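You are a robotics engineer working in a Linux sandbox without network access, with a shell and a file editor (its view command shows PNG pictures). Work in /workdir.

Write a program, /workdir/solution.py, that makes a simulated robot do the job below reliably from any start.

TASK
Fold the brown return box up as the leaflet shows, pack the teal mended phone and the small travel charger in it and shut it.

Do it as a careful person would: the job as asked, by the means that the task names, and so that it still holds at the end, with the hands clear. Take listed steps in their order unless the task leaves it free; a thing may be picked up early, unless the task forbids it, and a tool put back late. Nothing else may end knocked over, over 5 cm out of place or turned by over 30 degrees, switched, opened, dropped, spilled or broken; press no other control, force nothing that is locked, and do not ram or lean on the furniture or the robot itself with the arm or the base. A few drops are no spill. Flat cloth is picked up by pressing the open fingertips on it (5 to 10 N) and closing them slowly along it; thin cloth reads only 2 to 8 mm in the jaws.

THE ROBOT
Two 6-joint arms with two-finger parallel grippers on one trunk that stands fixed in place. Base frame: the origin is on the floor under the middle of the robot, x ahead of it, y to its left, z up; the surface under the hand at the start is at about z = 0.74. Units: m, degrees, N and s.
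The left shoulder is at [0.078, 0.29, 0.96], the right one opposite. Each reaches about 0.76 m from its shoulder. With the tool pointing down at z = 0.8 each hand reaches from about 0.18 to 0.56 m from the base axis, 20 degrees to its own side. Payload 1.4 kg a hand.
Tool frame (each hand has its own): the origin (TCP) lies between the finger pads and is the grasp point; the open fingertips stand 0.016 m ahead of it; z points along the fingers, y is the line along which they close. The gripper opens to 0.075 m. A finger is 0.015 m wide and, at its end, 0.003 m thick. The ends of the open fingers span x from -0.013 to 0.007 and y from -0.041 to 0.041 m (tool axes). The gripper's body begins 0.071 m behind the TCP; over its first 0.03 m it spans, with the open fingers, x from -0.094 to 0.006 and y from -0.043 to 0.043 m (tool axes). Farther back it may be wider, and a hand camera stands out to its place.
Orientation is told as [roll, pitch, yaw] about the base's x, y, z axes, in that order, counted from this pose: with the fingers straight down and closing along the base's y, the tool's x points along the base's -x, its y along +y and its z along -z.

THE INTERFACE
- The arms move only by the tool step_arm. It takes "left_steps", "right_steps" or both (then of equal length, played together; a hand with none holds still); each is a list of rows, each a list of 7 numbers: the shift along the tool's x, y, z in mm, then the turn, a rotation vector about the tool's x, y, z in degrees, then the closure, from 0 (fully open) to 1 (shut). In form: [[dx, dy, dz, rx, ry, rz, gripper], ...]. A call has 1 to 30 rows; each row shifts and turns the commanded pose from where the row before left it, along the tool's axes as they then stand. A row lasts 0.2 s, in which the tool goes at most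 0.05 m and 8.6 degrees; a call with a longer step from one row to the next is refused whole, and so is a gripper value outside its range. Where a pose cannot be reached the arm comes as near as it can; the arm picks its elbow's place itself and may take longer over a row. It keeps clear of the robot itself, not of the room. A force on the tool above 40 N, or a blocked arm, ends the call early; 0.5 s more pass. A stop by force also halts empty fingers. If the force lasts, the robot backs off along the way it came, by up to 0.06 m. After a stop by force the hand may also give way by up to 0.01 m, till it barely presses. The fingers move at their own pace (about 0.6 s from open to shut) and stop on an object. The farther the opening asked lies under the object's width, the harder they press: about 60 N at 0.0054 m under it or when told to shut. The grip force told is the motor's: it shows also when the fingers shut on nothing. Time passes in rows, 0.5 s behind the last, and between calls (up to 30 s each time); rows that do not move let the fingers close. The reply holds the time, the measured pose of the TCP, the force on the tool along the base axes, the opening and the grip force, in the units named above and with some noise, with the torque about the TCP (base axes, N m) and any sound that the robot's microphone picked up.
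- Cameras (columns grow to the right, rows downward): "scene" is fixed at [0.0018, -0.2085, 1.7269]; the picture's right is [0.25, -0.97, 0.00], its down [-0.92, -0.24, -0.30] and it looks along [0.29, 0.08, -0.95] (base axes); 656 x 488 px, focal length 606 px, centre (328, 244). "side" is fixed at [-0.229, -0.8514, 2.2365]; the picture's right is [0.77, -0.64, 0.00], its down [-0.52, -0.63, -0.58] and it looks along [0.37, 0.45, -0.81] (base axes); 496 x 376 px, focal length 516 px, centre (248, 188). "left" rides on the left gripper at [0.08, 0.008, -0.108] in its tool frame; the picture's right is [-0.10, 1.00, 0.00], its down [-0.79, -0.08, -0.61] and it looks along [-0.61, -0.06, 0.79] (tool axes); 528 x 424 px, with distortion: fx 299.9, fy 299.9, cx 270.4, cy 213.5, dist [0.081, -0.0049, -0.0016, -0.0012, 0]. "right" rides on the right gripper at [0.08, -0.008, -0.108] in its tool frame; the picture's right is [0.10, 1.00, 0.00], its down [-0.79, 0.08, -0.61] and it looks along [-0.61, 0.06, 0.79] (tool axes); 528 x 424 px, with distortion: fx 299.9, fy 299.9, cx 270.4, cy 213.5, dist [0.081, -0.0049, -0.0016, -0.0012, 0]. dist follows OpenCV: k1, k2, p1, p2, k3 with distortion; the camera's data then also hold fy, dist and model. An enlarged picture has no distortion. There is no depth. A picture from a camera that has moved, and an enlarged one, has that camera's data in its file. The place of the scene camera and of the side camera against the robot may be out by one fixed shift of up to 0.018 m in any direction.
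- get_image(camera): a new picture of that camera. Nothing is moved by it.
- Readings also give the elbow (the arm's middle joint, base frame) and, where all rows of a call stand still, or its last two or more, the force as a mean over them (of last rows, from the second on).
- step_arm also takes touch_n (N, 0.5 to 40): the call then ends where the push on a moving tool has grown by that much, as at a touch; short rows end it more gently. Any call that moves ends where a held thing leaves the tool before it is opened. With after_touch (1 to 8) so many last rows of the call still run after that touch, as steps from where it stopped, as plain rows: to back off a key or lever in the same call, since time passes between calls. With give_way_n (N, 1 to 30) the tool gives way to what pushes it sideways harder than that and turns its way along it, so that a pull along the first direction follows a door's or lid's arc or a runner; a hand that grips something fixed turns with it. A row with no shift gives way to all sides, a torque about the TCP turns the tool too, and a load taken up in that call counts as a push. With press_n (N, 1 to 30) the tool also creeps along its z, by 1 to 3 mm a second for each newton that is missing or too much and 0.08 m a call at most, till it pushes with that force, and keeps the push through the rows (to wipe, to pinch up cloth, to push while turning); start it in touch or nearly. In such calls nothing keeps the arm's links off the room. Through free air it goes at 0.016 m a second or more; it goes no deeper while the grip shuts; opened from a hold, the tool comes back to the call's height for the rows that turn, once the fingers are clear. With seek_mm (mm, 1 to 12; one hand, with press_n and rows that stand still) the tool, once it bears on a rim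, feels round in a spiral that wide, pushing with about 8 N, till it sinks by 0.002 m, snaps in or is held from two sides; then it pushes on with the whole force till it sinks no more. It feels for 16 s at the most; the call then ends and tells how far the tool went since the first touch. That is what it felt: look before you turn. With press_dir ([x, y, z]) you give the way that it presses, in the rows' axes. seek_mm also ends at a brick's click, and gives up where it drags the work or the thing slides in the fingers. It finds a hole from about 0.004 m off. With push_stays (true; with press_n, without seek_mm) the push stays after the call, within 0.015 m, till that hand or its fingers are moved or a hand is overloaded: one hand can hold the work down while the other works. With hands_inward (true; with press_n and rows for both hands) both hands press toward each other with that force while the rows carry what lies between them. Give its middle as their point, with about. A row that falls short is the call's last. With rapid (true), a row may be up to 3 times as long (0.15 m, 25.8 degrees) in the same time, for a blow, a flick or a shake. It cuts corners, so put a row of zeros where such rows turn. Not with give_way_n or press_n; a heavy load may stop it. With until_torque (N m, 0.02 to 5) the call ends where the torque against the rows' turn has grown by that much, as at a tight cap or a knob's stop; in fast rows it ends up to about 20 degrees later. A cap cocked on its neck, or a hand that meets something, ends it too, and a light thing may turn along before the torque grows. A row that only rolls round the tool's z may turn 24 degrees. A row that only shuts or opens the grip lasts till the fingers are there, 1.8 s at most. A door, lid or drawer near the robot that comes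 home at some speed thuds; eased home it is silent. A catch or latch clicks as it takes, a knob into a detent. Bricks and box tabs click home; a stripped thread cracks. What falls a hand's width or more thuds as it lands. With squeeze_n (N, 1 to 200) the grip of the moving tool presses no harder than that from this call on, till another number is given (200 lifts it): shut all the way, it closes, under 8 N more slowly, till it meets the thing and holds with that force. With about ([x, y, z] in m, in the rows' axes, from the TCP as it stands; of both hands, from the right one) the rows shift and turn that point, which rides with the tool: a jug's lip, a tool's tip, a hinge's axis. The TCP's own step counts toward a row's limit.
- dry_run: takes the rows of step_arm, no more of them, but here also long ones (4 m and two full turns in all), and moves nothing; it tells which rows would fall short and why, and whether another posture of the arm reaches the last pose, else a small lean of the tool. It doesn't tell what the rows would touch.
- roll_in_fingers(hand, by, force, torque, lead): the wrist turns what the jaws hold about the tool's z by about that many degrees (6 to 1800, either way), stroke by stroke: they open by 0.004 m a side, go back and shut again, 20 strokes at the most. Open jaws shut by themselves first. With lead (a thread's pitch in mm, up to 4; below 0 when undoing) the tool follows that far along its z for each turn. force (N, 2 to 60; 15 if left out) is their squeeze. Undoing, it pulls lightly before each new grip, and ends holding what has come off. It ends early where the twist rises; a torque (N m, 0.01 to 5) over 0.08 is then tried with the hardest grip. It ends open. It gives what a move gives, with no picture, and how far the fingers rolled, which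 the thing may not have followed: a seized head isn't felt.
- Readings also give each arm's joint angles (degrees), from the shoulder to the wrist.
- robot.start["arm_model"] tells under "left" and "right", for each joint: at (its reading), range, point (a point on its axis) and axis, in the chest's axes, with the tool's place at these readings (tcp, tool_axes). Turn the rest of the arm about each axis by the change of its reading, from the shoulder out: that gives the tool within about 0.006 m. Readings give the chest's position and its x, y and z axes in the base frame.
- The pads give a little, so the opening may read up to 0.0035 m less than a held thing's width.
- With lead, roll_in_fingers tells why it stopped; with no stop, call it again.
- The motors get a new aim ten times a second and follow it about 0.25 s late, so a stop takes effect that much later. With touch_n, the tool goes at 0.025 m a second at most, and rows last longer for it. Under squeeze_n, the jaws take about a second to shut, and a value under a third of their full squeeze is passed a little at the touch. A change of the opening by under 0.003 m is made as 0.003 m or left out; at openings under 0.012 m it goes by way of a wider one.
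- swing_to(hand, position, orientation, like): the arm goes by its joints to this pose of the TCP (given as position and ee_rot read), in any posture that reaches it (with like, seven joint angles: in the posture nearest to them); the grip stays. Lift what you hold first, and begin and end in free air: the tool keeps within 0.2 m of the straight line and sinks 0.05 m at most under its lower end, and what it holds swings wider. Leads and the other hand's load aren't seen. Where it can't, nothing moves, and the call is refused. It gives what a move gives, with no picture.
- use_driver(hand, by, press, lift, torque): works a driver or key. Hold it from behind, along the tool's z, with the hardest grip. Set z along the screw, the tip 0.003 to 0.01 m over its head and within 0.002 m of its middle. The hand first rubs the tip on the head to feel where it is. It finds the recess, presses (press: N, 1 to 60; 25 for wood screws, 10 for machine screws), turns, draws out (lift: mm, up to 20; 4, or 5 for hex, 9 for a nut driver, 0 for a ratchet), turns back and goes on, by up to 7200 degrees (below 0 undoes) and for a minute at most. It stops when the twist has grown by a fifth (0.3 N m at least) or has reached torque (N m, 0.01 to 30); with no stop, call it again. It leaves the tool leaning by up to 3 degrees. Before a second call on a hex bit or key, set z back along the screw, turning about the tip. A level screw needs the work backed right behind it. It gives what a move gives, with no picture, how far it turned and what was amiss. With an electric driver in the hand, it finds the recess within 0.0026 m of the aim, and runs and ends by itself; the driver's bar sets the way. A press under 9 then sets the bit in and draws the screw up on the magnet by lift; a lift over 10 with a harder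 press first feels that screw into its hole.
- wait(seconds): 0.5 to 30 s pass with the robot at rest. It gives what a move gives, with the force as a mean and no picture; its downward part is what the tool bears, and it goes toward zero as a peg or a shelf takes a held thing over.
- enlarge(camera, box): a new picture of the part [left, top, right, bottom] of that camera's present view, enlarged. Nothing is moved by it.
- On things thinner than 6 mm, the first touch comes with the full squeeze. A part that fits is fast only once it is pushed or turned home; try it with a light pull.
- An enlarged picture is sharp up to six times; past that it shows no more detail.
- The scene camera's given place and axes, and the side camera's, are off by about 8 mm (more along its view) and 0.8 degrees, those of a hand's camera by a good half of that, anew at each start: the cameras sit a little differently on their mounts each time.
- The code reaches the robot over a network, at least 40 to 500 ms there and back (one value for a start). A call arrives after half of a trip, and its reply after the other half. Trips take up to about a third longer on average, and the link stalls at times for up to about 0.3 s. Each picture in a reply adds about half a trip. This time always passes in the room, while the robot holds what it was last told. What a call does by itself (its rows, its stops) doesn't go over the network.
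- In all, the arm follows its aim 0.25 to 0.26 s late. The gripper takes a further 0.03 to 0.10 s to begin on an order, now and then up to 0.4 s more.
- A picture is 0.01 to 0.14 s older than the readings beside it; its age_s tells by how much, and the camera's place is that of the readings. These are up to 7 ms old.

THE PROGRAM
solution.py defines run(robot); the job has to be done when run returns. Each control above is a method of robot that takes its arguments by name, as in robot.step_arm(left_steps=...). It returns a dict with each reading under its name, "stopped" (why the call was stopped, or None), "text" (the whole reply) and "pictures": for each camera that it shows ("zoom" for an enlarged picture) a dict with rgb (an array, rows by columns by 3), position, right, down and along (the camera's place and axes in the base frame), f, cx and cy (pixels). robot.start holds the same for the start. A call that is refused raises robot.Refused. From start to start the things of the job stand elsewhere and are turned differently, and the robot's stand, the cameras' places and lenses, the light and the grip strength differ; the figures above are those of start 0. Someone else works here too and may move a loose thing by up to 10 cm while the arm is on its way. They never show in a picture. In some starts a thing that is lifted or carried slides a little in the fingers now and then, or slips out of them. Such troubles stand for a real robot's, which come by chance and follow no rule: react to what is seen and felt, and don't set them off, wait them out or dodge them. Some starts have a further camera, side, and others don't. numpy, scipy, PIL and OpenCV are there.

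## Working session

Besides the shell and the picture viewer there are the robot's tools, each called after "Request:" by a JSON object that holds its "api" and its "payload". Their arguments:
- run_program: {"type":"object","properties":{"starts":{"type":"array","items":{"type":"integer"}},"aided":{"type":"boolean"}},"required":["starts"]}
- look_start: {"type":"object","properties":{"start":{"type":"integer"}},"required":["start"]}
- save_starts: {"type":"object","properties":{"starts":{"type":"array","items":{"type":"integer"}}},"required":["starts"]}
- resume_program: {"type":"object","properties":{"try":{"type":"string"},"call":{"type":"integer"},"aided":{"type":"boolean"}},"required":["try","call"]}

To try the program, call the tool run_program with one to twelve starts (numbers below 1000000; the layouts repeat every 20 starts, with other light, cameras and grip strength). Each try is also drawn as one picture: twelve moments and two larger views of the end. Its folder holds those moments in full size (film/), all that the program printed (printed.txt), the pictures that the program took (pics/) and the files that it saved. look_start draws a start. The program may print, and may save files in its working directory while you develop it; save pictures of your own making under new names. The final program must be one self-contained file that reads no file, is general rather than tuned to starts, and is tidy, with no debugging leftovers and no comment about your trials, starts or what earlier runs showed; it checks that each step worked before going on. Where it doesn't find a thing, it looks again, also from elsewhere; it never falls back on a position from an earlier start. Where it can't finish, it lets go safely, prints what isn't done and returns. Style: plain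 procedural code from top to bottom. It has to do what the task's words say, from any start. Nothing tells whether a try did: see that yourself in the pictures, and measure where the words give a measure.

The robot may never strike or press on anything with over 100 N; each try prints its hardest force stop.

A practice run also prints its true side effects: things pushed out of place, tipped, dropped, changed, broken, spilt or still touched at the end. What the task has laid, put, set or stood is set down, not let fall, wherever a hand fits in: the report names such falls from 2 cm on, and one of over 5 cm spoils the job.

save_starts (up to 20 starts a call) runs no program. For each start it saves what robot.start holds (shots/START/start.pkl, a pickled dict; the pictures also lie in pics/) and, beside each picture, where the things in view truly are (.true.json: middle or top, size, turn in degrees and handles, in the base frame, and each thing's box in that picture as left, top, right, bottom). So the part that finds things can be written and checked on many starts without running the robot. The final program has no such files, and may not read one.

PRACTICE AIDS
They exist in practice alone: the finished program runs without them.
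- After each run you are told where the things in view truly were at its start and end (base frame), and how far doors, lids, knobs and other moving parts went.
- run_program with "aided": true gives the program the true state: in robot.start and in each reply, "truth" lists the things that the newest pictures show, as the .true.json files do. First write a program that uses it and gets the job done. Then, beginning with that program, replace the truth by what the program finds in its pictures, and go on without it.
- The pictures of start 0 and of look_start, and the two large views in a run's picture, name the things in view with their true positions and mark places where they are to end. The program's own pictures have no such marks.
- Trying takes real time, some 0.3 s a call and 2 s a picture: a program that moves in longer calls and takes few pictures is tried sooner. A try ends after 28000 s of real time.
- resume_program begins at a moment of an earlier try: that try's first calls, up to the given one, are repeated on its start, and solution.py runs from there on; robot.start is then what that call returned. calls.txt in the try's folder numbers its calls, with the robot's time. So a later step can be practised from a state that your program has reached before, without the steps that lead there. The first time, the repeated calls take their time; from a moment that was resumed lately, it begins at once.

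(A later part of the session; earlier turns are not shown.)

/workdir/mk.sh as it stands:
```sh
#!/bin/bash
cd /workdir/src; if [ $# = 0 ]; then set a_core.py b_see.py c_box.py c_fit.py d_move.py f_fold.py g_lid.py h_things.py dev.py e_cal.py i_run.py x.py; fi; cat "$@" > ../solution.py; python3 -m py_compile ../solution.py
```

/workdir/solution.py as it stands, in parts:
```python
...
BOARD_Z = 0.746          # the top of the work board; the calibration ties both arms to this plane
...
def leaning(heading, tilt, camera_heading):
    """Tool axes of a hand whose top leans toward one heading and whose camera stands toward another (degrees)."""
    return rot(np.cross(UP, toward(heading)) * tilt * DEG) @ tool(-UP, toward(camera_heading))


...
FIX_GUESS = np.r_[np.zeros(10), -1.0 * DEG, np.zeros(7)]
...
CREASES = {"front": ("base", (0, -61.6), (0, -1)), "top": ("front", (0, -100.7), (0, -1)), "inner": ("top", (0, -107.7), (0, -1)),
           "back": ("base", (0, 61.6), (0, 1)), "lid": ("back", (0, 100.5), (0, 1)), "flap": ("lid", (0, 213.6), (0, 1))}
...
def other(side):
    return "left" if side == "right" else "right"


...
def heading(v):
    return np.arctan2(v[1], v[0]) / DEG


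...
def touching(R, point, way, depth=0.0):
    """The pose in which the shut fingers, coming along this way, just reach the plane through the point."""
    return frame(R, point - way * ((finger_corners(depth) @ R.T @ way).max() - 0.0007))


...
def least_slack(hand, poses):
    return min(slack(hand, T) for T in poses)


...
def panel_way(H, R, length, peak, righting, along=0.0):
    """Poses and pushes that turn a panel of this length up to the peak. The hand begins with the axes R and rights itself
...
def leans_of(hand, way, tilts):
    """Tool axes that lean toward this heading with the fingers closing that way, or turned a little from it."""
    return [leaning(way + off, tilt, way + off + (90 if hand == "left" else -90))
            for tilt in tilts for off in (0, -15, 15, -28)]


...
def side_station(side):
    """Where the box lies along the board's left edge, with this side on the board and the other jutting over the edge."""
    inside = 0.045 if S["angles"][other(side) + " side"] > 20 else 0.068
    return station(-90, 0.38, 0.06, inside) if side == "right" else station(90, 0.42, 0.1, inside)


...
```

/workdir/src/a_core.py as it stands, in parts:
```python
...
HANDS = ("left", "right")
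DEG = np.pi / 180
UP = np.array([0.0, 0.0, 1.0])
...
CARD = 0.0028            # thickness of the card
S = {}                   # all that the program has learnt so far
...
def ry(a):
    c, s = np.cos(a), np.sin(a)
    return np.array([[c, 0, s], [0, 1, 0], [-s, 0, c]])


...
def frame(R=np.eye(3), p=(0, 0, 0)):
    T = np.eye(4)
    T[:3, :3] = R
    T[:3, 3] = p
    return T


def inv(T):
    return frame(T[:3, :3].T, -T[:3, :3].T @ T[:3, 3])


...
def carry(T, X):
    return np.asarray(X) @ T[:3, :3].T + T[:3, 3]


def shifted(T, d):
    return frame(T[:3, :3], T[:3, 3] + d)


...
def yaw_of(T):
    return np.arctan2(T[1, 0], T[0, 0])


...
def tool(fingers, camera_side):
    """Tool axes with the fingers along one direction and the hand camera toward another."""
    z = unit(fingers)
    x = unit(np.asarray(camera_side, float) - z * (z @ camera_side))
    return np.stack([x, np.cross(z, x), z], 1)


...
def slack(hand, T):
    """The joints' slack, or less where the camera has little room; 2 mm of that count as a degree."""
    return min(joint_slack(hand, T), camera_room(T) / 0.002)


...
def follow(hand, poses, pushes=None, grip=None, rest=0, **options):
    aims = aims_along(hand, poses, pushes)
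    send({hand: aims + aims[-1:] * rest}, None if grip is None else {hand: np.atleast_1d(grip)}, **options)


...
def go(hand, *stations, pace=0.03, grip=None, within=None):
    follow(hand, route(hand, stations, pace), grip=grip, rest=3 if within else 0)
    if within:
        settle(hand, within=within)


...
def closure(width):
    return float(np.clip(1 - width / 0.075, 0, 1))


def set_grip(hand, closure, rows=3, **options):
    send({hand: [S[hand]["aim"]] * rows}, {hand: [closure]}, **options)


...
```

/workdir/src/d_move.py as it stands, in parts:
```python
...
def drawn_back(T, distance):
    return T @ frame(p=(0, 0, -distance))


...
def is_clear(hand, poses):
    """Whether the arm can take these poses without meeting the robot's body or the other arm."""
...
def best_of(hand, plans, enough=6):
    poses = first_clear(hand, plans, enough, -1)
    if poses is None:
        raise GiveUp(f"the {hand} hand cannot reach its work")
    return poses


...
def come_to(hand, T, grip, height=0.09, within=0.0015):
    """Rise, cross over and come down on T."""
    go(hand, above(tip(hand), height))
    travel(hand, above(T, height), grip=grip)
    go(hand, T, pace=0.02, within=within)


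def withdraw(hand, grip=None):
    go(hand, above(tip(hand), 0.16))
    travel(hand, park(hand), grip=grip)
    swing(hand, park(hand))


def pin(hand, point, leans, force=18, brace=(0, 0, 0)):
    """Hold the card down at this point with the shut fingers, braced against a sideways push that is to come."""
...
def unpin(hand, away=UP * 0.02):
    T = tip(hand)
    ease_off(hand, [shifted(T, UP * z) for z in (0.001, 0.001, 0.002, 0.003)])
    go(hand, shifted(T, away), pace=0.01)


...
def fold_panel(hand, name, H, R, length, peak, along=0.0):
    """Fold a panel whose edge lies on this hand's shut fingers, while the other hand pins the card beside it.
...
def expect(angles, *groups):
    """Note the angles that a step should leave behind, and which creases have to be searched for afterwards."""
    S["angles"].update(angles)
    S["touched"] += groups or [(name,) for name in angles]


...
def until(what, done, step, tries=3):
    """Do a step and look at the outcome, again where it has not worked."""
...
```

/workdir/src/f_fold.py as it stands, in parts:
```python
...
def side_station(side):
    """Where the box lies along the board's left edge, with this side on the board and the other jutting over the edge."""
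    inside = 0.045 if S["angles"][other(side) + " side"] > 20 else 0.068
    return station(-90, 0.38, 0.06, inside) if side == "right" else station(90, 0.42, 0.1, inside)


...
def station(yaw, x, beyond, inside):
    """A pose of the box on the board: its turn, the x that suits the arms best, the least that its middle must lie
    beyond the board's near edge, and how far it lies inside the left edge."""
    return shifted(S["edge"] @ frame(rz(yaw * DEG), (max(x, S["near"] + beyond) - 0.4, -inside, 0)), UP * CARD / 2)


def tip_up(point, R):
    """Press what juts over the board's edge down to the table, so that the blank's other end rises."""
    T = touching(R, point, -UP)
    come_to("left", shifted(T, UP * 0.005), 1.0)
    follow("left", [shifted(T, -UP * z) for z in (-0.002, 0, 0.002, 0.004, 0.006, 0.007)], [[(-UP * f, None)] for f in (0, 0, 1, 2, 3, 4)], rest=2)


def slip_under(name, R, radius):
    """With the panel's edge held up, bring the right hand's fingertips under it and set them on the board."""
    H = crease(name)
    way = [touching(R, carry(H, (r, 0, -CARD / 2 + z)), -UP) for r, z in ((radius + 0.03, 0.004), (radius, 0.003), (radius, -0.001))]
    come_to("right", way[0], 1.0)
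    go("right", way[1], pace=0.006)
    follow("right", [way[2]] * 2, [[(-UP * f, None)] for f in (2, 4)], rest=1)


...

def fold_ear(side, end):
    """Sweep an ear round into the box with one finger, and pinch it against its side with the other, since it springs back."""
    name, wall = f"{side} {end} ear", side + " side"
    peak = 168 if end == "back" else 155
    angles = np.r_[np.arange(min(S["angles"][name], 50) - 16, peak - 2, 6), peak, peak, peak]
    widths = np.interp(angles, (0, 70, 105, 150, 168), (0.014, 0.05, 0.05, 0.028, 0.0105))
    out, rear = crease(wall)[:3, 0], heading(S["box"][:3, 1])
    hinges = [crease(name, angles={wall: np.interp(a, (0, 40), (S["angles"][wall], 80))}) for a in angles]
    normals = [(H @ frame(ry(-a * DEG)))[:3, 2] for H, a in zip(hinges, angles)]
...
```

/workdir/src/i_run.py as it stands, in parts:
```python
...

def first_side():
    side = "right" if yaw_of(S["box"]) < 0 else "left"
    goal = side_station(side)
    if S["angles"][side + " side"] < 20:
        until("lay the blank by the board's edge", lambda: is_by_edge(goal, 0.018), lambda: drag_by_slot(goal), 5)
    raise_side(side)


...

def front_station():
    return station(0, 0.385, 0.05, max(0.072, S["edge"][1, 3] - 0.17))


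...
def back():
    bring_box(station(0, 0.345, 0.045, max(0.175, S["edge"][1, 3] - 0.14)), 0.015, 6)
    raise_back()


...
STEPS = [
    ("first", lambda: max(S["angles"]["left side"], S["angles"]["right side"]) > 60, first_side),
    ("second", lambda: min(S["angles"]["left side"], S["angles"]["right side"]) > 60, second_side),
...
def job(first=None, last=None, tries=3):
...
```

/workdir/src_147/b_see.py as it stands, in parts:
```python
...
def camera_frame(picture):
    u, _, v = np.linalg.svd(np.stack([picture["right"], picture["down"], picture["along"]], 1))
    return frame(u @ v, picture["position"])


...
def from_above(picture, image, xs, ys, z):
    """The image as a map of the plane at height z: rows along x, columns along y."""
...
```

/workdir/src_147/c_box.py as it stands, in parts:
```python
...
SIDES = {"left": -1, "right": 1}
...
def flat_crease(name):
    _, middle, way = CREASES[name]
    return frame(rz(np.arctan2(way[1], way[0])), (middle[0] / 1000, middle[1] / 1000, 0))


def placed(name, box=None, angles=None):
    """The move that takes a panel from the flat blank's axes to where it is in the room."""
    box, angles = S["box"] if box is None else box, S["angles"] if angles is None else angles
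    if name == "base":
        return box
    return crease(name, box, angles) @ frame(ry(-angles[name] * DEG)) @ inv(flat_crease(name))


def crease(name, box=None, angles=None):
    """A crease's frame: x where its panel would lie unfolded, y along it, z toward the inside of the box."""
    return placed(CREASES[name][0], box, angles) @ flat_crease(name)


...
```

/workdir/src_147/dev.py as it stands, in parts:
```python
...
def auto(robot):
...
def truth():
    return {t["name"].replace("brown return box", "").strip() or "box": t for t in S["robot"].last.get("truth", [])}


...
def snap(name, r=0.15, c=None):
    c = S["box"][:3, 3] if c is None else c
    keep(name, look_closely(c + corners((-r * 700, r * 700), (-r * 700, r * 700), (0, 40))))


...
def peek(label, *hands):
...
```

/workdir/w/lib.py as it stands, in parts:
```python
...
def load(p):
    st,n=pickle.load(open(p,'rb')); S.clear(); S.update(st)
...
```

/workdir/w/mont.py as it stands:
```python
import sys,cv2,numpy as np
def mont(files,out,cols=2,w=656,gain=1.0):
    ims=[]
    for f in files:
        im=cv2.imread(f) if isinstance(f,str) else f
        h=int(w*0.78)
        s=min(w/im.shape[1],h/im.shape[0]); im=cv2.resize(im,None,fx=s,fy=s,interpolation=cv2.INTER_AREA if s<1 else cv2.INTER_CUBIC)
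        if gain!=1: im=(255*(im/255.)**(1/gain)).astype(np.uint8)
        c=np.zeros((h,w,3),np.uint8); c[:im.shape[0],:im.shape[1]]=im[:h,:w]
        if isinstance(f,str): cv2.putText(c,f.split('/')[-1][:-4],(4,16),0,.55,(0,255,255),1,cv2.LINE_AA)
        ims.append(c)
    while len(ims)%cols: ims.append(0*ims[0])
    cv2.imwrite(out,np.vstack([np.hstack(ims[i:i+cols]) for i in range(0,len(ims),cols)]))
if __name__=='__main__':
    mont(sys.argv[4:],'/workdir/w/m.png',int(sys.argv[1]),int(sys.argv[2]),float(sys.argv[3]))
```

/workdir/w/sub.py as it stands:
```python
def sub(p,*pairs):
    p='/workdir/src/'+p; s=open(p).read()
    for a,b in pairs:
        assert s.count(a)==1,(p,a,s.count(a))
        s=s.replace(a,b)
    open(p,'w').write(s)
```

View /workdir/w/m.png

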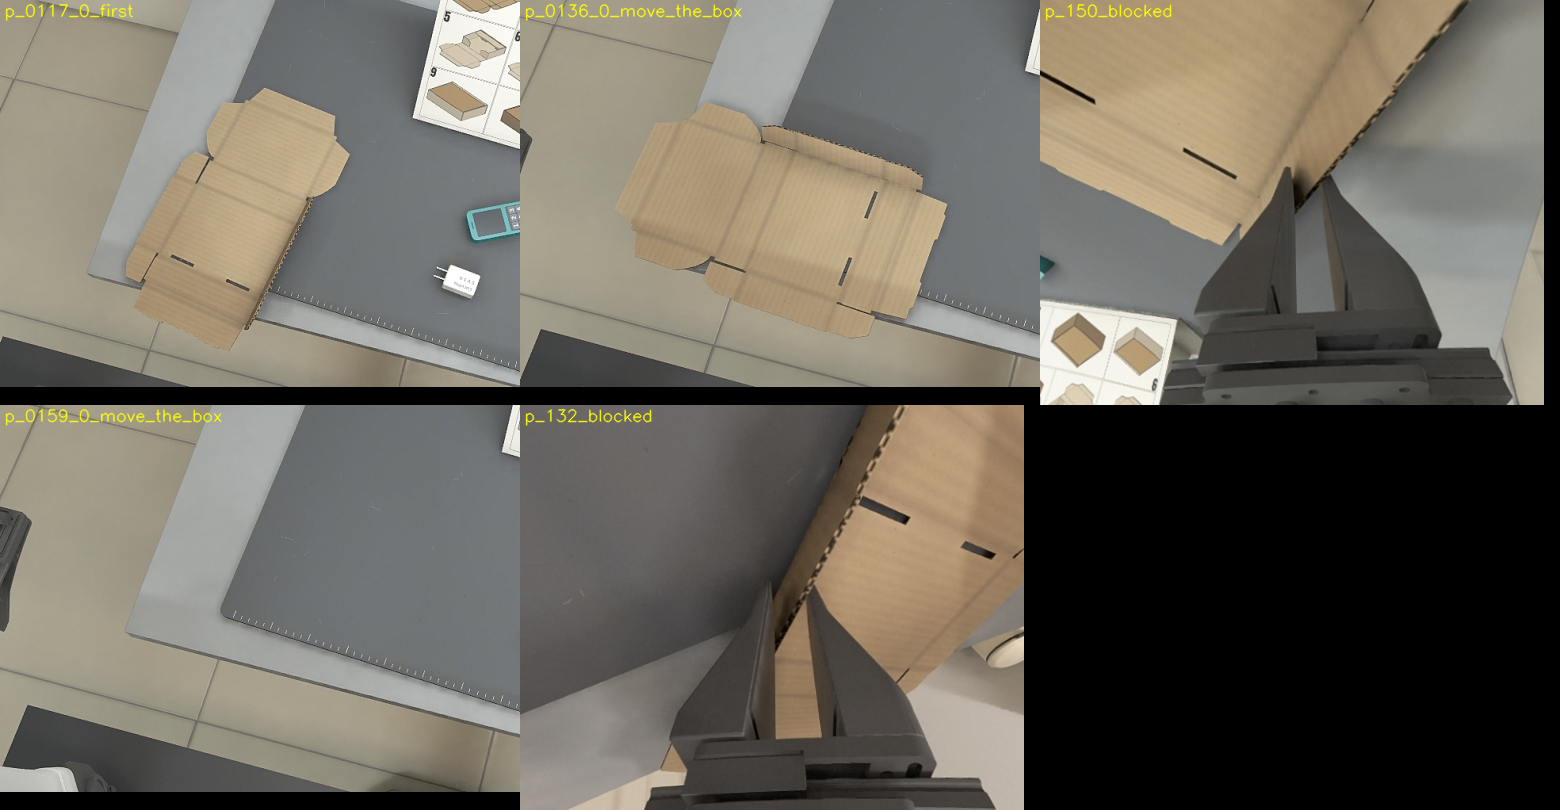

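```bash
cd /workdir; for s in 23 39 22 27 21 29 36; do echo == $s; grep -n -B2 -A3 -E "slide_box|left the tool" runs/154_start$s/printed.txt | cut -c1-190 | head -34; done
```

```text
== 23
3-f 2.1 r 42 f 0.7 c -6 118 first 372,182,-90 Rside 72(73)
4-blocked l[96 42 28] w17 F[4 7 8] box+36+113-42t6 | Rside 74 
5:off slide_box:1317/until [ 7.5 47.2  7.1] [-12.7  53.1  72.1  70.4  -7.  -95.4] [ -1.    2.9   1.2  -1.2  12.3 -11.5] [ -1.5   1.4   0.5  -0.6  11.6 -10.8] 0.035
6-Could not move the box this time: something is in the way of the left hand
7-141 move t m89/100 387,268,-41 TILT 2
8-163 move t 350,155,0
--
24-819 phone 349,110,-6
25-857 charge 349,110,-5
26:STOP ease_off:359/shut_lid row 6 (left hand): the held thing left the tool; the comman
27-899 lid 351,98,-4 ERR [-0.9 -2.6 -1.1] bk 32(49!) lid 66(47!) Rwing 74(80)
28:STOP track:345/shut_lid row 3 (left hand): the held thing left the tool; the comman
29-STOP track:345/shut_lid row 3 (left hand): the force on the tool passed its limit a
30-Could not lid this time: stopped in row 3 (left hand): the force on the tool passed its limit at 47 N (the readings are from after the stop); the commanded pose is now the measured one
31:STOP ease_off:359/clear_han row 2 (left hand): the held thing left the tool; the comman
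32-954 lid 350,88,-5 ERR [-0.4 -3.1 -0.9] bk 34(49!) lid 66(50!)
33-972 move t 350,112,-6 bk 36(49!) lid 65(50!)
34-STOP track:345/shut_lid row 3 (left hand): the force on the tool passed its limit a
== 39
5-158 move t 387,227,-4 ERR [-0.2  1.8 -0.5]
6-blocked l[52 50 20] w14 F[-6 -2 11] box-19+119-43t1 | Rside 63 
7:off slide_box:1317/until [-57.  -33.4  -1.2] [  9.2  32.  110.5  32.2  15.4  18.8] [  1.8   1.3  -0.2 -13.   -6.5  -7.6] [  1.3   0.   -1.  -12.3  -5.8  -6.9] 0.035
8-Could not move the box this time: something is in the way of the left hand
9-180 move t m71/89 321,253,44 TILT 6 Rside 66(64)
10-181 move t m68/89 321,254,44 TILT 6
11-188 move t m89/91 320,255,44 TILT 6 fr 7(1) flap 98(0!)
12:STOP slide_box:1316/until row 19 (left hand): the held thing left the tool; the comma
13-210 move t m95/100 425,272,82 flap 42(0!)
14-f 2.1 r 14 f 3.5 c -3 274 second m92/100 426,279,84 flap 42(0!) Lside 50(51)
15-r 0 f 1.4 c -1 313 second m95/100 427,280,84 flap 40(0!) Lside 74(74)
== 22
3-f 2.1 r 0 f 4.2 c -6 122 first 425,284,92 Lside 46(44)
4-r 0 f 1.4 c -3 162 first 425,288,93 Lside 74(73)
5:STOP slide_box:1316/until row 26 (left hand): the held thing left the tool; the comma
6-183 move t 414,276,1
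7-200 move t 379,305,-89 Lside 75(73)
8-STOP turn_by_f:1093/fold_pane row 2 (right hand): the arm was blocked; the commanded pose
--
16-384 move t 388,170,0
17-493 ears 389,173,0 LfrE 83(84) LbkE 94(95) RfrE 80 RbkE 91(93)
18:aside 15 f 1.8 f 1.8 >> 570 click, click STOP withdraw:1058/finish_fr row 10 (right hand): the held thing left the tool; the comm
19-583 front 409,184,1
20-602 move t 343,142,0
21-645 back 344,139,1 bk 46(42)
== 27
== 21
17-[ the other arm] r 50 f 0.0 c 0 782 left w 491,121,93 Lwing 93
18-f 7.0 r 58 f 2.1 c -1 856 right  495,116,91 Rwing 91(92)
19:SHORT set_grip:401/slide_box ["left row 1 (row 1: the arm can't take that pose from this posture;  0.0 m and 3.0)"]
20-876 move t 346,114,-6
21-909 phone 346,114,-6
22-944 charge 346,114,-6
== 29
== 36
```

```bash
cd /workdir; python3 w/mont.py 3 600 1.3 runs/154_start39/p_0158_0*.png runs/154_start39/p_0180_0*.png runs/154_start39/p_0210_0*.png runs/154_start23/p_0118_0*.png runs/154_start23/p_0141_0*.png runs/154_start22/p_0200_0*.png
```

```text
(no output)
```

View /workdir/w/m.png

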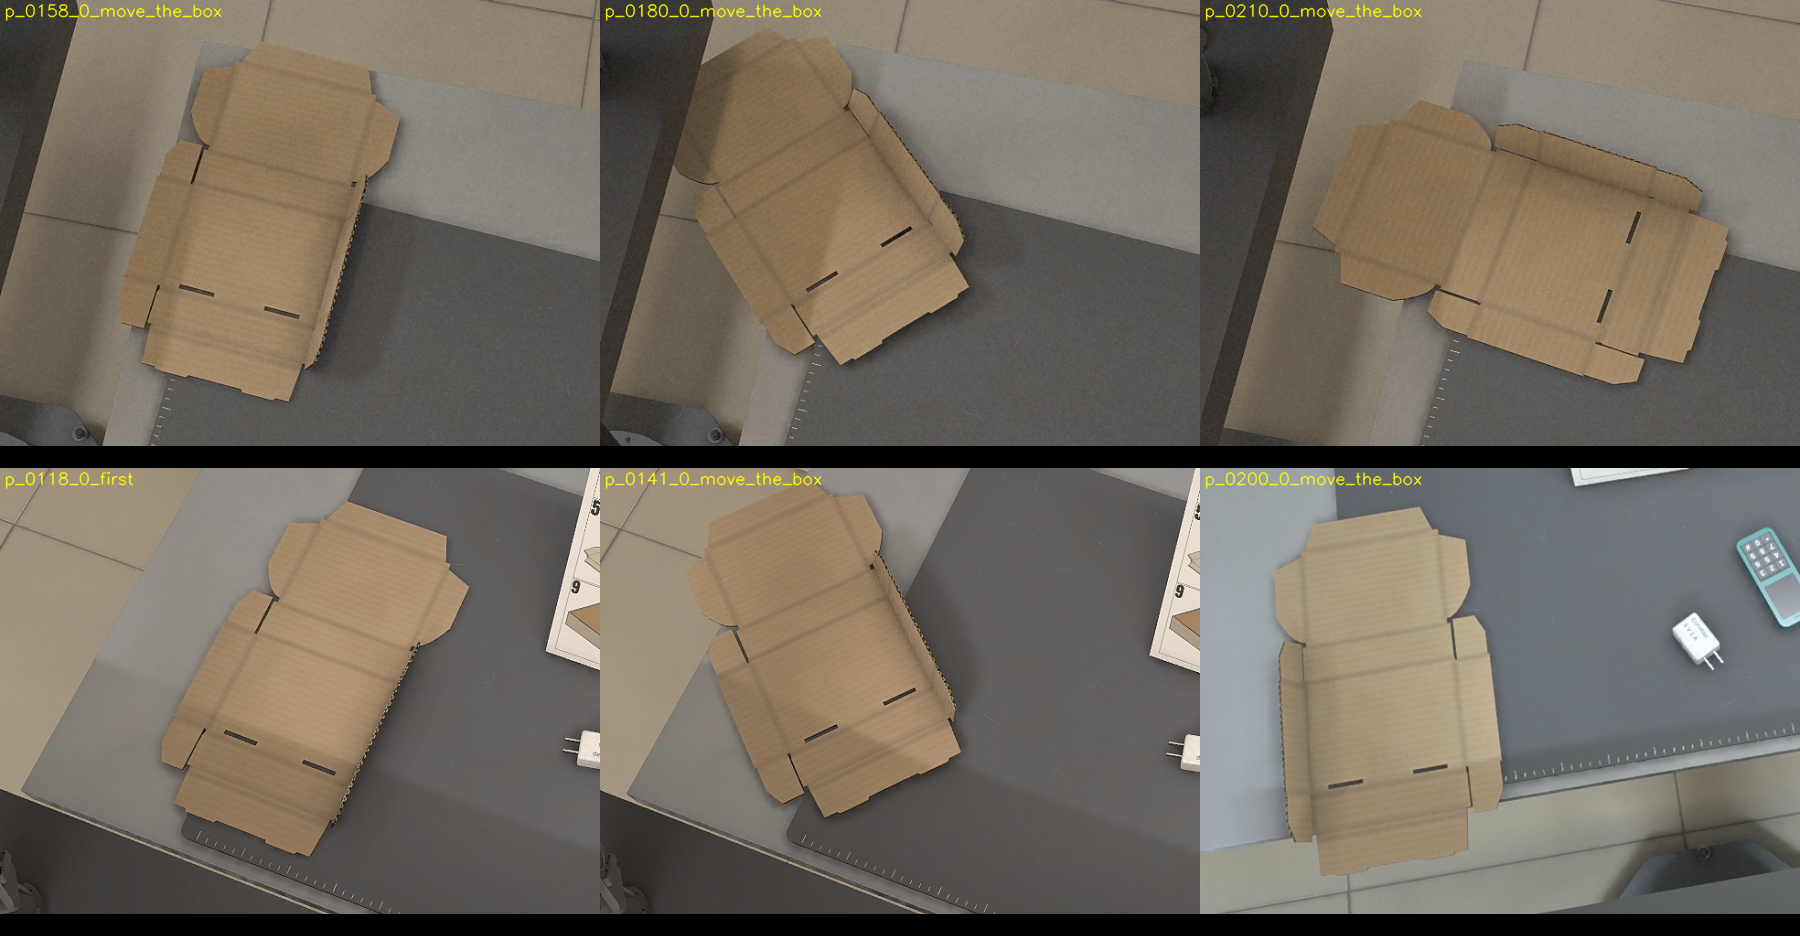

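```bash
cd /workdir; cat > src/x.py <<'E'


def run(robot):
    auto(robot)
    S["peeks"] = [""]
    S["mute"] = []
    name = "right side"
    lean = S["angles"][name]
    point = carry(placed(name, np.eye(4)), (0.1035, -0.005, 0))
    down = -(flat_crease(name) @ frame(ry(-lean * DEG)))[:3, 0]
    for hand, camera in itertools.product(HANDS, (1, -1)):
        T = S["box"] @ frame(tool(down, (0, camera, 0)), point)
        if slack(hand, T) > 5 and is_clear(hand, [T]): break
    print(hand, camera, slack(hand, T))
    come_to(hand, drawn_back(T, 0.035), closure(0.032), 0.15)
    go(hand, T, pace=0.012, within=0.0015)
    set_grip(hand, 1.0, rows=5, squeeze_n=25)
    peek("held", hand)
    for z in (0.01, 0.025, 0.04, 0.06, 0.08):
        go(hand, shifted(T, UP * z), pace=0.006, within=0.002)
        peek(f"z {z}", hand); snap(f"s{z}")
        t = truth(); print({k: np.round(v["centre"][2], 4) for k, v in t.items() if k in ("box", "left side", "left front ear", "lid flap", "inner wall")})
    H = crease(name)
    for z in (0.04, 0.02):
      for d in (10, 20):
        go(hand, shifted(H @ frame(ry(d * DEG)) @ inv(H) @ T, UP * z), pace=0.006, within=0.002)
        peek(f"z {z} d {d}", hand)
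        t = truth(); print({k: np.round(v["centre"][2], 4) for k, v in t.items() if k in ("box", "left side", "left front ear", "lid flap", "inner wall")})
    go(hand, T, pace=0.006, within=0.002)
    set_grip(hand, closure(0.027), squeeze_n=200)
    peek("open", hand)
E
./mk.sh; python3 -c "
import json;d=json.load(open('/workdir/shots/0/pics/000_scene.true.json')) if __import__('os').path.exists('/workdir/shots/0/pics/000_scene.true.json') else None
print(str(d)[:900])"
```

```text
{'time_s': 0.0, 'things': [{'name': 'brown return box', 'centre': [0.461, 0.104, 0.747], 'size': [0.163, 0.123, 0.003], 'yaw': 41.0, 'tilt': 0, 'foot_top_z': [0.746, 0.749], 'box': [185, 92, 278, 193]}, {'name': 'teal mended phone', 'centre': [0.468, -0.189, 0.754], 'size': [0.112, 0.046, 0.017], 'yaw': 89.0, 'tilt': 0, 'foot_top_z': [0.746, 0.763], 'box': [355, 154, 422, 194]}, {'name': 'brown return box inside', 'top': [0.46, 0.105, 0.749], 'size': [0.136, 0.086], 'yaw': 41.0}, {'name': 'small travel charger', 'centre': [0.251, -0.179, 0.757], 'size': [0.062, 0.032, 0.023], 'yaw': -36.0, 'tilt': 0, 'foot_top_z': [0.746, 0.769], 'box': [333, 274, 370, 308]}, {'name': 'brown return box left lid wing', 'centre': [0.287, 0.165, 0.747], 'handles': [[0.275, 0.166, 0.747]], 'moves': 'turns', 'axis': [-0.65, 0.76, 0.0], 'pivot': [0.3, 0.172, 0.747], 'now': 0.0, 'shut_open': [90.0, 0.0], 'box':
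```

Request:
{"api": "resume_program", "payload": {"try": "154_start23", "call": 118, "aided": true}}

```text
start 23: the program ran to its end; ended at 273 s after 52 calls; force stops 0; side effects: return box right side is still touched; picture: runs/155_start23/film.png
truly, at the start (base frame, m): brown return box middle [0.36, 0.168, 0.747], turned -36.0 degrees; teal mended phone middle [0.382, -0.218, 0.754], turned -21.0 degrees; brown return box inside top [0.361, 0.169, 0.749], turned -36.0 degrees; small travel charger middle [0.432, -0.121, 0.757], turned 101.0 degrees; brown return box front wall middle [0.313, 0.102, 0.747], turned to -0.0 degrees (shut 90.0, open 0.0); brown return box wall top middle [0.299, 0.083, 0.747], turned to 0.0 degrees (shut 90.0, open 0.0); brown return box inner wall middle [0.286, 0.065, 0.747], turned to 0.0 degrees (shut 90.0, open 0.0); brown return box left front ear middle [0.23, 0.16, 0.747], turned to 0.0 degrees (shut 90.0, open 0.0); brown return box left side middle [0.278, 0.227, 0.747], turned to 0.0 degrees (shut 90.0, open 0.0); brown return box right front ear middle [0.394, 0.042, 0.747], turned to -0.0 degrees (shut 90.0, open 0.0); brown return box right side middle [0.442, 0.109, 0.747], turned to -0.0 degrees (shut 90.0, open 0.0); brown return box back wall middle [0.407, 0.234, 0.747], turned to 0.0 degrees (shut 90.0, open 0.0); brown return box left back ear middle [0.325, 0.292, 0.747], turned to 0.0 degrees (shut 90.0, open 0.0); brown return box right back ear middle [0.489, 0.174, 0.747], turned to 0.0 degrees (shut 90.0, open 0.0); brown return box lid middle [0.452, 0.296, 0.747], turned to -0.0 degrees (shut 90.0, open 0.0); brown return box left lid wing middle [0.379, 0.351,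 0.747], turned to 0.0 degrees (shut 90.0, open 0.0)
truly, at the end (base frame, m): brown return box middle [0.37, 0.171, 0.747], turned -90.0 degrees; teal mended phone middle [0.382, -0.218, 0.754], turned -21.0 degrees; brown return box inside top [0.371, 0.171, 0.749], turned -90.0 degrees; small travel charger middle [0.432, -0.121, 0.757], turned 101.0 degrees; brown return box right side middle [0.37, 0.076, 0.761], turned to 44.4 degrees (shut 90.0, open 0.0); brown return box right front ear middle [0.288, 0.075, 0.761], turned to -1.4 degrees (shut 90.0, open 0.0); brown return box right back ear middle [0.451, 0.076, 0.761], turned to -1.4 degrees (shut 90.0, open 0.0); brown return box front wall middle [0.288, 0.171, 0.748], turned to 0.1 degrees (shut 90.0, open 0.0); brown return box back wall middle [0.451, 0.172, 0.747], turned to -0.0 degrees (shut 90.0, open 0.0); brown return box wall top middle [0.265, 0.171, 0.748], turned to -0.0 degrees (shut 90.0, open 0.0); brown return box inner wall middle [0.243, 0.171, 0.748], turned to -0.0 degrees (shut 90.0, open 0.0); brown return box right lid wing middle [0.53, 0.081, 0.748], turned to 0.1 degrees (shut 90.0, open 0.0); brown return box lid middle [0.527, 0.172, 0.748], turned to 0.1 degrees (shut 90.0, open 0.0); brown return box left side middle [0.369, 0.273, 0.747], turned to -0.8 degrees (shut 90.0, open 0.0); brown return box left front ear middle [0.287, 0.272, 0.747], turned to 0.0 degrees (shut 90.0, open 0.0); brown return box left back ear middle [0.449, 0.273, 0.747], turned to -0.0 degrees (shut 90.0, open 0.0)
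truly, parts that move: brown return box front wall turns from 90 (shut) to 0 (open) degrees: -0 at the start, -0.3 to 0.1 on the way, 0.1 at the end; brown return box wall top turns from 90 (shut) to 0 (open) degrees: 0 at the start, 0 to 0 on the way, -0 at the end; brown return box inner wall turns from 90 (shut) to 0 (open) degrees: 0 at the start, 0 to 0 on the way, -0 at the end; brown return box left front ear turns from 90 (shut) to 0 (open) degrees: 0 at the start, 0 to 0.1 on the way, 0 at the end; brown return box left side turns from 90 (shut) to 0 (open) degrees: 0 at the start, -0.8 to 0 on the way, -0.8 at the end; brown return box right front ear turns from 90 (shut) to 0 (open) degrees: -0 at the start, -1.4 to -0 on the way, -1.4 at the end; brown return box right side turns from 90 (shut) to 0 (open) degrees: -0 at the start, -0 to 134.7 on the way, 44.4 at the end; brown return box back wall turns from 90 (shut) to 0 (open) degrees: 0 at the start, 0 to 0.1 on the way, -0 at the end
left -1 25.52098620353103
held l[87 -4 22] w2 F[0 0 0] box+1-0-0t0 | Rside 72 
z 0.01 l[89 -5 31] w2 F[ 1 -1 -2] box+2-0-0t4 | Rside 69 
{'box': np.float64(0.752), 'inner wall': np.float64(0.751), 'left side': np.float64(0.745), 'left front ear': np.float64(0.745)}
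z 0.025 l[87 -5 45] w2 F[ 0 -1 -2] box+2-1-0t8 | Rside 64 
{'box': np.float64(0.759), 'inner wall': np.float64(0.76), 'left side': np.float64(0.745), 'left front ear': np.float64(0.745)}
z 0.04 l[87 -6 60] w2 F[ 2  0 -2] box+4-1+1t13 | Rside 60 
{'box': np.float64(0.769), 'inner wall': np.float64(0.77), 'left side': np.float64(0.746), 'left front ear': np.float64(0.747)}
z 0.06 l[89 -6 81] w2 F[-1  0  0] box+6-1+1t19 | Rside 54 
{'box': np.float64(0.781), 'inner wall': np.float64(0.781), 'left side': np.float64(0.748), 'left front ear': np.float64(0.748)}
STOP run:2276/<module> row 7 (left hand): the held thing left the tool; the comman
z 0.08 l[ 88  -5 101] w0 F[ 0 -2 -1] box-9-0-0t0 | Rside 57 
{'box': np.float64(0.748), 'inner wall': np.float64(0.748), 'left side': np.float64(0.747), 'left front ear': np.float64(0.748)}
z 0.04 d 10 l[91 -6 58] w0 F[-3  2  1] box-9-0-0t0 | Rside 57 
{'box': np.float64(0.748), 'inner wall': np.float64(0.748), 'left side': np.float64(0.747), 'left front ear': np.float64(0.748)}
z 0.04 d 20 l[96 -3 56] w0 F[ 1 -2 -1] box-9-0-0t0 | Rside 57 
{'box': np.float64(0.748), 'inner wall': np.float64(0.748), 'left side': np.float64(0.747), 'left front ear': np.float64(0.748)}
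z 0.02 d 10 l[92 -5 39] w0 F[ 0  1 -2] box-9-0-0t0 | Rside 57 
{'box': np.float64(0.748), 'inner wall': np.float64(0.748), 'left side': np.float64(0.747), 'left front ear': np.float64(0.748)}
z 0.02 d 20 l[95 -4 36] w0 F[ 2  0 -1] box-9-0-0t0 | Rside 57 
{'box': np.float64(0.748), 'inner wall': np.float64(0.748), 'left side': np.float64(0.747), 'left front ear': np.float64(0.748)}
open l[88 -4 22] w27 F[ 2 -1  0] box+7-0+1t0 | Rside 44
```

```bash
cd /workdir; cp -r src src_154; cat > w/t63.py <<'E'
import sys; sys.path.insert(0, "/workdir")
from solution import *
EDGE=[184,246,325,244,229,356,217,300,211,211,352,306,345,177,186,167,155,234,165,323]
NEAR=[206,288,297,190,234,256,216,374,328,251,203,340,249,170,270,180,235,322,244,348]
YAW=[41,-55,135,-36,90,134,-92,7,144,-123,-90,-93,-73,119,113,-93,-48,-169,-26,-20]
def setup(i):
    for h in HANDS: S[h]=dict(fix=FIX_GUESS.copy())
    S["edge"]=frame(p=(0.4,EDGE[i]/1000,BOARD_Z)); S["near"]=NEAR[i]/1000; S["angles"]=dict.fromkeys(CREASES,0.0)
if __name__=="__main__":
  for i in range(20):
    setup(i)
    side="right" if YAW[i]<0 else "left"
    S["box"]=side_station(side)
    H=crease(other(side)+" side"); out=heading(H[:3,0])
    s=f"{i:2d} {np.int32(S['box'][:2,3]*1000)} "
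    for off,cam in ((0,90),(0,70),(15,90),(15,70),(25,90),(-12,90)):
        R=leaning(out+off,52,out+off+cam)
        under=touching(R,carry(H,(0.033,0,-0.0074)),-UP)
        s+=f"| {slack('left',under):3.0f}"+"".join(f"{least_slack('left',panel_way(H,R,0.0395,143,r)[0]):4.0f}" for r in (58,28))
    near=-np.sign(S["box"][0,1])
    P=carry(H,(-0.085,0,0))+S["box"][:3,1]*near*0.04
    s+=" pin "+"".join(f"{slack('right',touching(R,P,-UP)):4.0f}" for R in leans_of("right",out+180,(42,)))
    print(s)
E
python3 w/t63.py
```

```text
 0 [420 115] |  33  33  33|  33  33  33|  32  32  32|  32  32  32|  34  34  34|  21  21  22 pin   52  46  45  39
 1 [380 178] |  31  32  32|  32  33  33|  33  33  33|  33  33  33|  32  32  31|  17  18  18 pin   35  26  45  20
 2 [420 257] |   7   8   8|   8   9   9|  29  30  30|  30  31  31|  33  33  33| -10  -9  -9 pin   18  40  -8  30
 3 [380 176] |  32  33  33|  33  33  33|  33  33  33|  33  33  33|  32  32  31|  18  18  18 pin   35  26  45  20
 4 [420 161] |  30  31  31|  31  32  32|  33  32  32|  32  32  32|  33  33  33|  13  13  13 pin   49  46  35  35
 5 [420 288] |  -2  -0  -0|   0   2   2|  20  22  22|  22  23  23|  34  34  34| -24 -25 -25 pin   -8  24  -8  28
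 6 [380 149] |  35  35  35|  35  35  35|  33  32  32|  32  32  32|  33  32  31|  23  23  23 pin   35  26  47  20
 7 [474 231] |  -3   0   0|   1   3   3|  29  30  30|  30  31  31|  32  32  32| -19 -20 -20 pin   -8  29  -8  35
 8 [428 143] |  33  33  33|  34  34  34|  32  32  32|  32  32  32|  33  33  33|  14  15  15 pin   50  50  37  37
 9 [380 143] |  35  34  34|  34  34  34|  32  32  32|  32  32  32|  33  31  31|  24  24  24 pin   35  26  47  20
10 [380 284] |   7   8   8|   9  10  10|  25  26  26|  26  27  27|  35  32  35|  -5  -4  -4 pin   23  26  -8  20
11 [400 238] |  15  16  16|  16  17  17|  35  35  35|  35  34  34|  33  33  33|   1   2   2 pin   38  36  -1  29
12 [380 276] |   9  10  10|  10  11  11|  27  28  28|  28  29  29|  35  32  34|  -3  -2  -2 pin   27  26  -8  20
13 [420 108] |  33  33  33|  33  33  33|  32  32  32|  32  33  33|  34  34  34|  23  21  23 pin   52  46  45  39
14 [420 118] |  33  33  33|  33  33  33|  32  32  32|  32  32  32|  34  34  34|  21  22  22 pin   52  46  45  38
15 [380  99] |  33  33  33|  33  33  33|  32  32  32|  33  33  33|  34  30  30|  32  27  33 pin   35  26  46  20
16 [380  87] |  33  32  32|  32  32  32|  33  33  33|  33  33  33|  32  29  29|  35  27  35 pin   35  26  45  20
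17 [382 166] |  34  35  35|  35  35  35|  33  33  33|  33  33  33|  32  32  32|  19  20  20 pin   36  27  46  21
18 [380  97] |  33  33  33|  33  33  33|  32  33  33|  33  33  33|  33  30  30|  33  27  33 pin   35  26  46  20
19 [408 255] |  10  11  11|  11  12  12|  30  31  31|  31  32  32|  33  33  33|  -5  -4  -4 pin   26  40  -8  29
```

```bash
cd /workdir; cat > w/t64.py <<'E'
import sys,pickle; sys.path.insert(0, "/workdir"); sys.path.insert(0,"/workdir/w")
from t63 import *
ims=[]
for i in range(20):
    st=pickle.load(open(f"/workdir/shots/{i}/start.pkl","rb")); p=dict(st["pictures"]["scene"]); p["pose"]=camera_frame(p)
    xs=np.arange(0.15,0.75,0.002)[::-1]; ys=(np.arange(-0.08,0.2,0.002)+EDGE[i]/1000)[::-1]
    v=np.uint8(np.nan_to_num(from_above(p,p["rgb"].astype(np.float32),xs,ys,BOARD_Z)))[...,::-1].copy()
    for d in (0,0.04,0.08,0.12): c=int((0.2-d)/0.002); v[:12,c]=(0,0,255)
    cv2.putText(v,str(i),(2,28),0,.6,(0,255,255),1)
    ims.append(np.pad(v,((0,3),(0,3),(0,0))))
cv2.imwrite("/workdir/w/m.png",np.vstack([np.hstack(ims[:10]),np.hstack(ims[10:])]))
E
python3 w/t64.py
```

```text
(no output)
```

View /workdir/w/m.png

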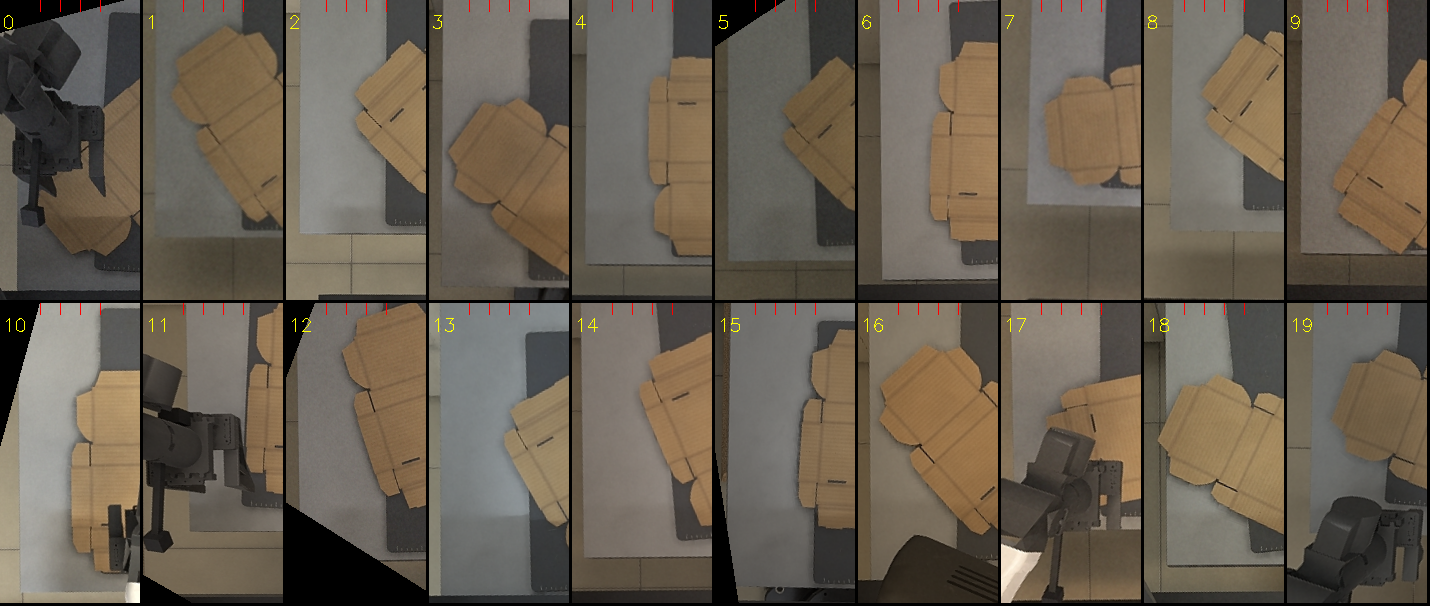

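```bash
cd /workdir; cat > w/e1.py <<'E'
from sub import sub
import re
s=open('/workdir/src/f_fold.py').read()
a=s.index("def slip_under("); b=s.index("def fold_ear(")
s=s[:a]+'''def under_side(name, R, floor):
    """The way on which shut fingertips come under a side's edge and down on the floor there (m from the board's top)."""
    steps = ((0.055, 0.004), (0.044, 0.001), (0.031, 0.001)) if floor else ((0.061, 0.004), (0.046, 0.0035), (0.031, 0.003))
    return [touching(R, carry(crease(name), (r, 0, floor + z - CARD / 2)), -UP) for r, z in steps + ((0.031, -0.001),)]


def slip_under(hand, way):
    come_to(hand, way[0], 1.0)
    go(hand, way[1], way[2], pace=0.005)
    follow(hand, [way[3]] * 2, [[(-UP * f, None)] for f in (2, 4)], rest=1)


def raise_side(hand, name, R):
    """Turn a side up and well past upright, since it springs back."""
    H = crease(name)
    expect({}, (name,))
    fold_panel(hand, name, shifted(H, -H[:3, 0] * 0.001), R, 0.0395, 143)
    unpin(other(hand))
    for hand in HANDS:
        withdraw(hand)


def raise_inner_side(side):
    """Tip the blank over the board's edge, so that the right hand gets under the side that lies on the board."""
    name, far = side + " side", other(side) + " side"
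    H = crease(name)
    out = heading(H[:3, 0])
    R, flat = leaning(out, 50, out - 90), S["angles"][name] < 20
    if flat:
        tip_up(carry(crease(far), (-0.009 if S["angles"][far] > 20 else 0.031, 0, CARD / 2)), leaning(out + 180, 5, out - 90))
        peek("tipped", "left")
    slip_under("right", under_side(name, R, 0))
    peek("under", "right")
    if flat:
        unpin("left")
    pin("left", carry(H, (-0.075, 0, CARD / 2)), leans_of("left", out + 180, (40, 30)), 22, H[:3, 0] * 4)
    peek("pinned", "left", "right")
    raise_side("right", name, R)


def raise_outer_side(side):
    """The side that juts over the board's edge has room beneath it for the left hand's fingertips."""
    name = side + " side"
    H = crease(name)
    out, floor = heading(H[:3, 0]), -0.006 * (S["angles"][name] < 20)
    leans = (leaning(out + off, 54, out + off + 90) for off in (0, 10, 20, 30))
    way = best_of("left", (under_side(name, R, floor) + panel_way(H, R, 0.0395, 143, 58)[0] for R in leans), 12)
    pin("right", carry(H, (-0.08, -0.025 * np.sign(H[0, 1]), CARD / 2)), leans_of("right", out + 180, (42, 48)), 22, H[:3, 0] * 4)
    slip_under("left", way)
    peek("under", "left", "right")
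    raise_side("left", name, way[0][:3, :3])


'''+s[b:]
s=s.replace('''    inside = 0.045 if S["angles"][other(side) + " side"] > 20 else 0.068
    return station(-90, 0.38, 0.06, inside) if side == "right" else station(90, 0.42, 0.1, inside)''','''    return station(-90, 0.38, 0.06, 0.07) if side == "right" else station(90, 0.42, 0.1, 0.07)''')
open('/workdir/src/f_fold.py','w').write(s)
s=open('/workdir/src/i_run.py').read()
a=s.index("def first_side("); b=s.index("def front_station(")
s=s[:a]+'''def inner_side():
    """The side that lies on the board while the blank lies along its left edge."""
    return "right" if yaw_of(S["box"]) < 0 else "left"


def is_by_edge(goal):
    off = inv(goal) @ S["box"]
    return abs(off[0, 3]) < 0.017 and abs(off[1, 3]) < 0.03 and abs(yaw_of(off)) < 10 * DEG


def lay_by_edge():
    goal = side_station(inner_side())
    move = slide_box if max(S["angles"][side + " side"] for side in SIDES) > 45 else drag_by_slot
    until("lay the blank by the board's edge", lambda: is_by_edge(goal), lambda: move(goal), 5)


def first_side():
    if S["angles"][inner_side() + " side"] < 20:
        lay_by_edge()
    raise_inner_side(inner_side())


def second_side():
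    side = other(inner_side())
    if S["angles"][side + " side"] < 20 and carry(inv(S["edge"]), crease(side + " side")[:3, 3])[1] < -0.015:
        lay_by_edge()
    raise_outer_side(side)


'''+s[b:]
s=s.replace('''lambda: max(S["angles"]["left side"], S["angles"]["right side"]) > 60''','''lambda: S["angles"][inner_side() + " side"] > 60''')
open('/workdir/src/i_run.py','w').write(s)
E
cd w; python3 e1.py; cd ..; cat > src/x.py <<'E'


def run(robot):
    auto(robot)
    S["peeks"] = ["blocked", "under", "broken", "peak"]
    S["trace"] = "polar"
    job("second", "second", 1)
E
./mk.sh; echo ok
```

```text
ok
```

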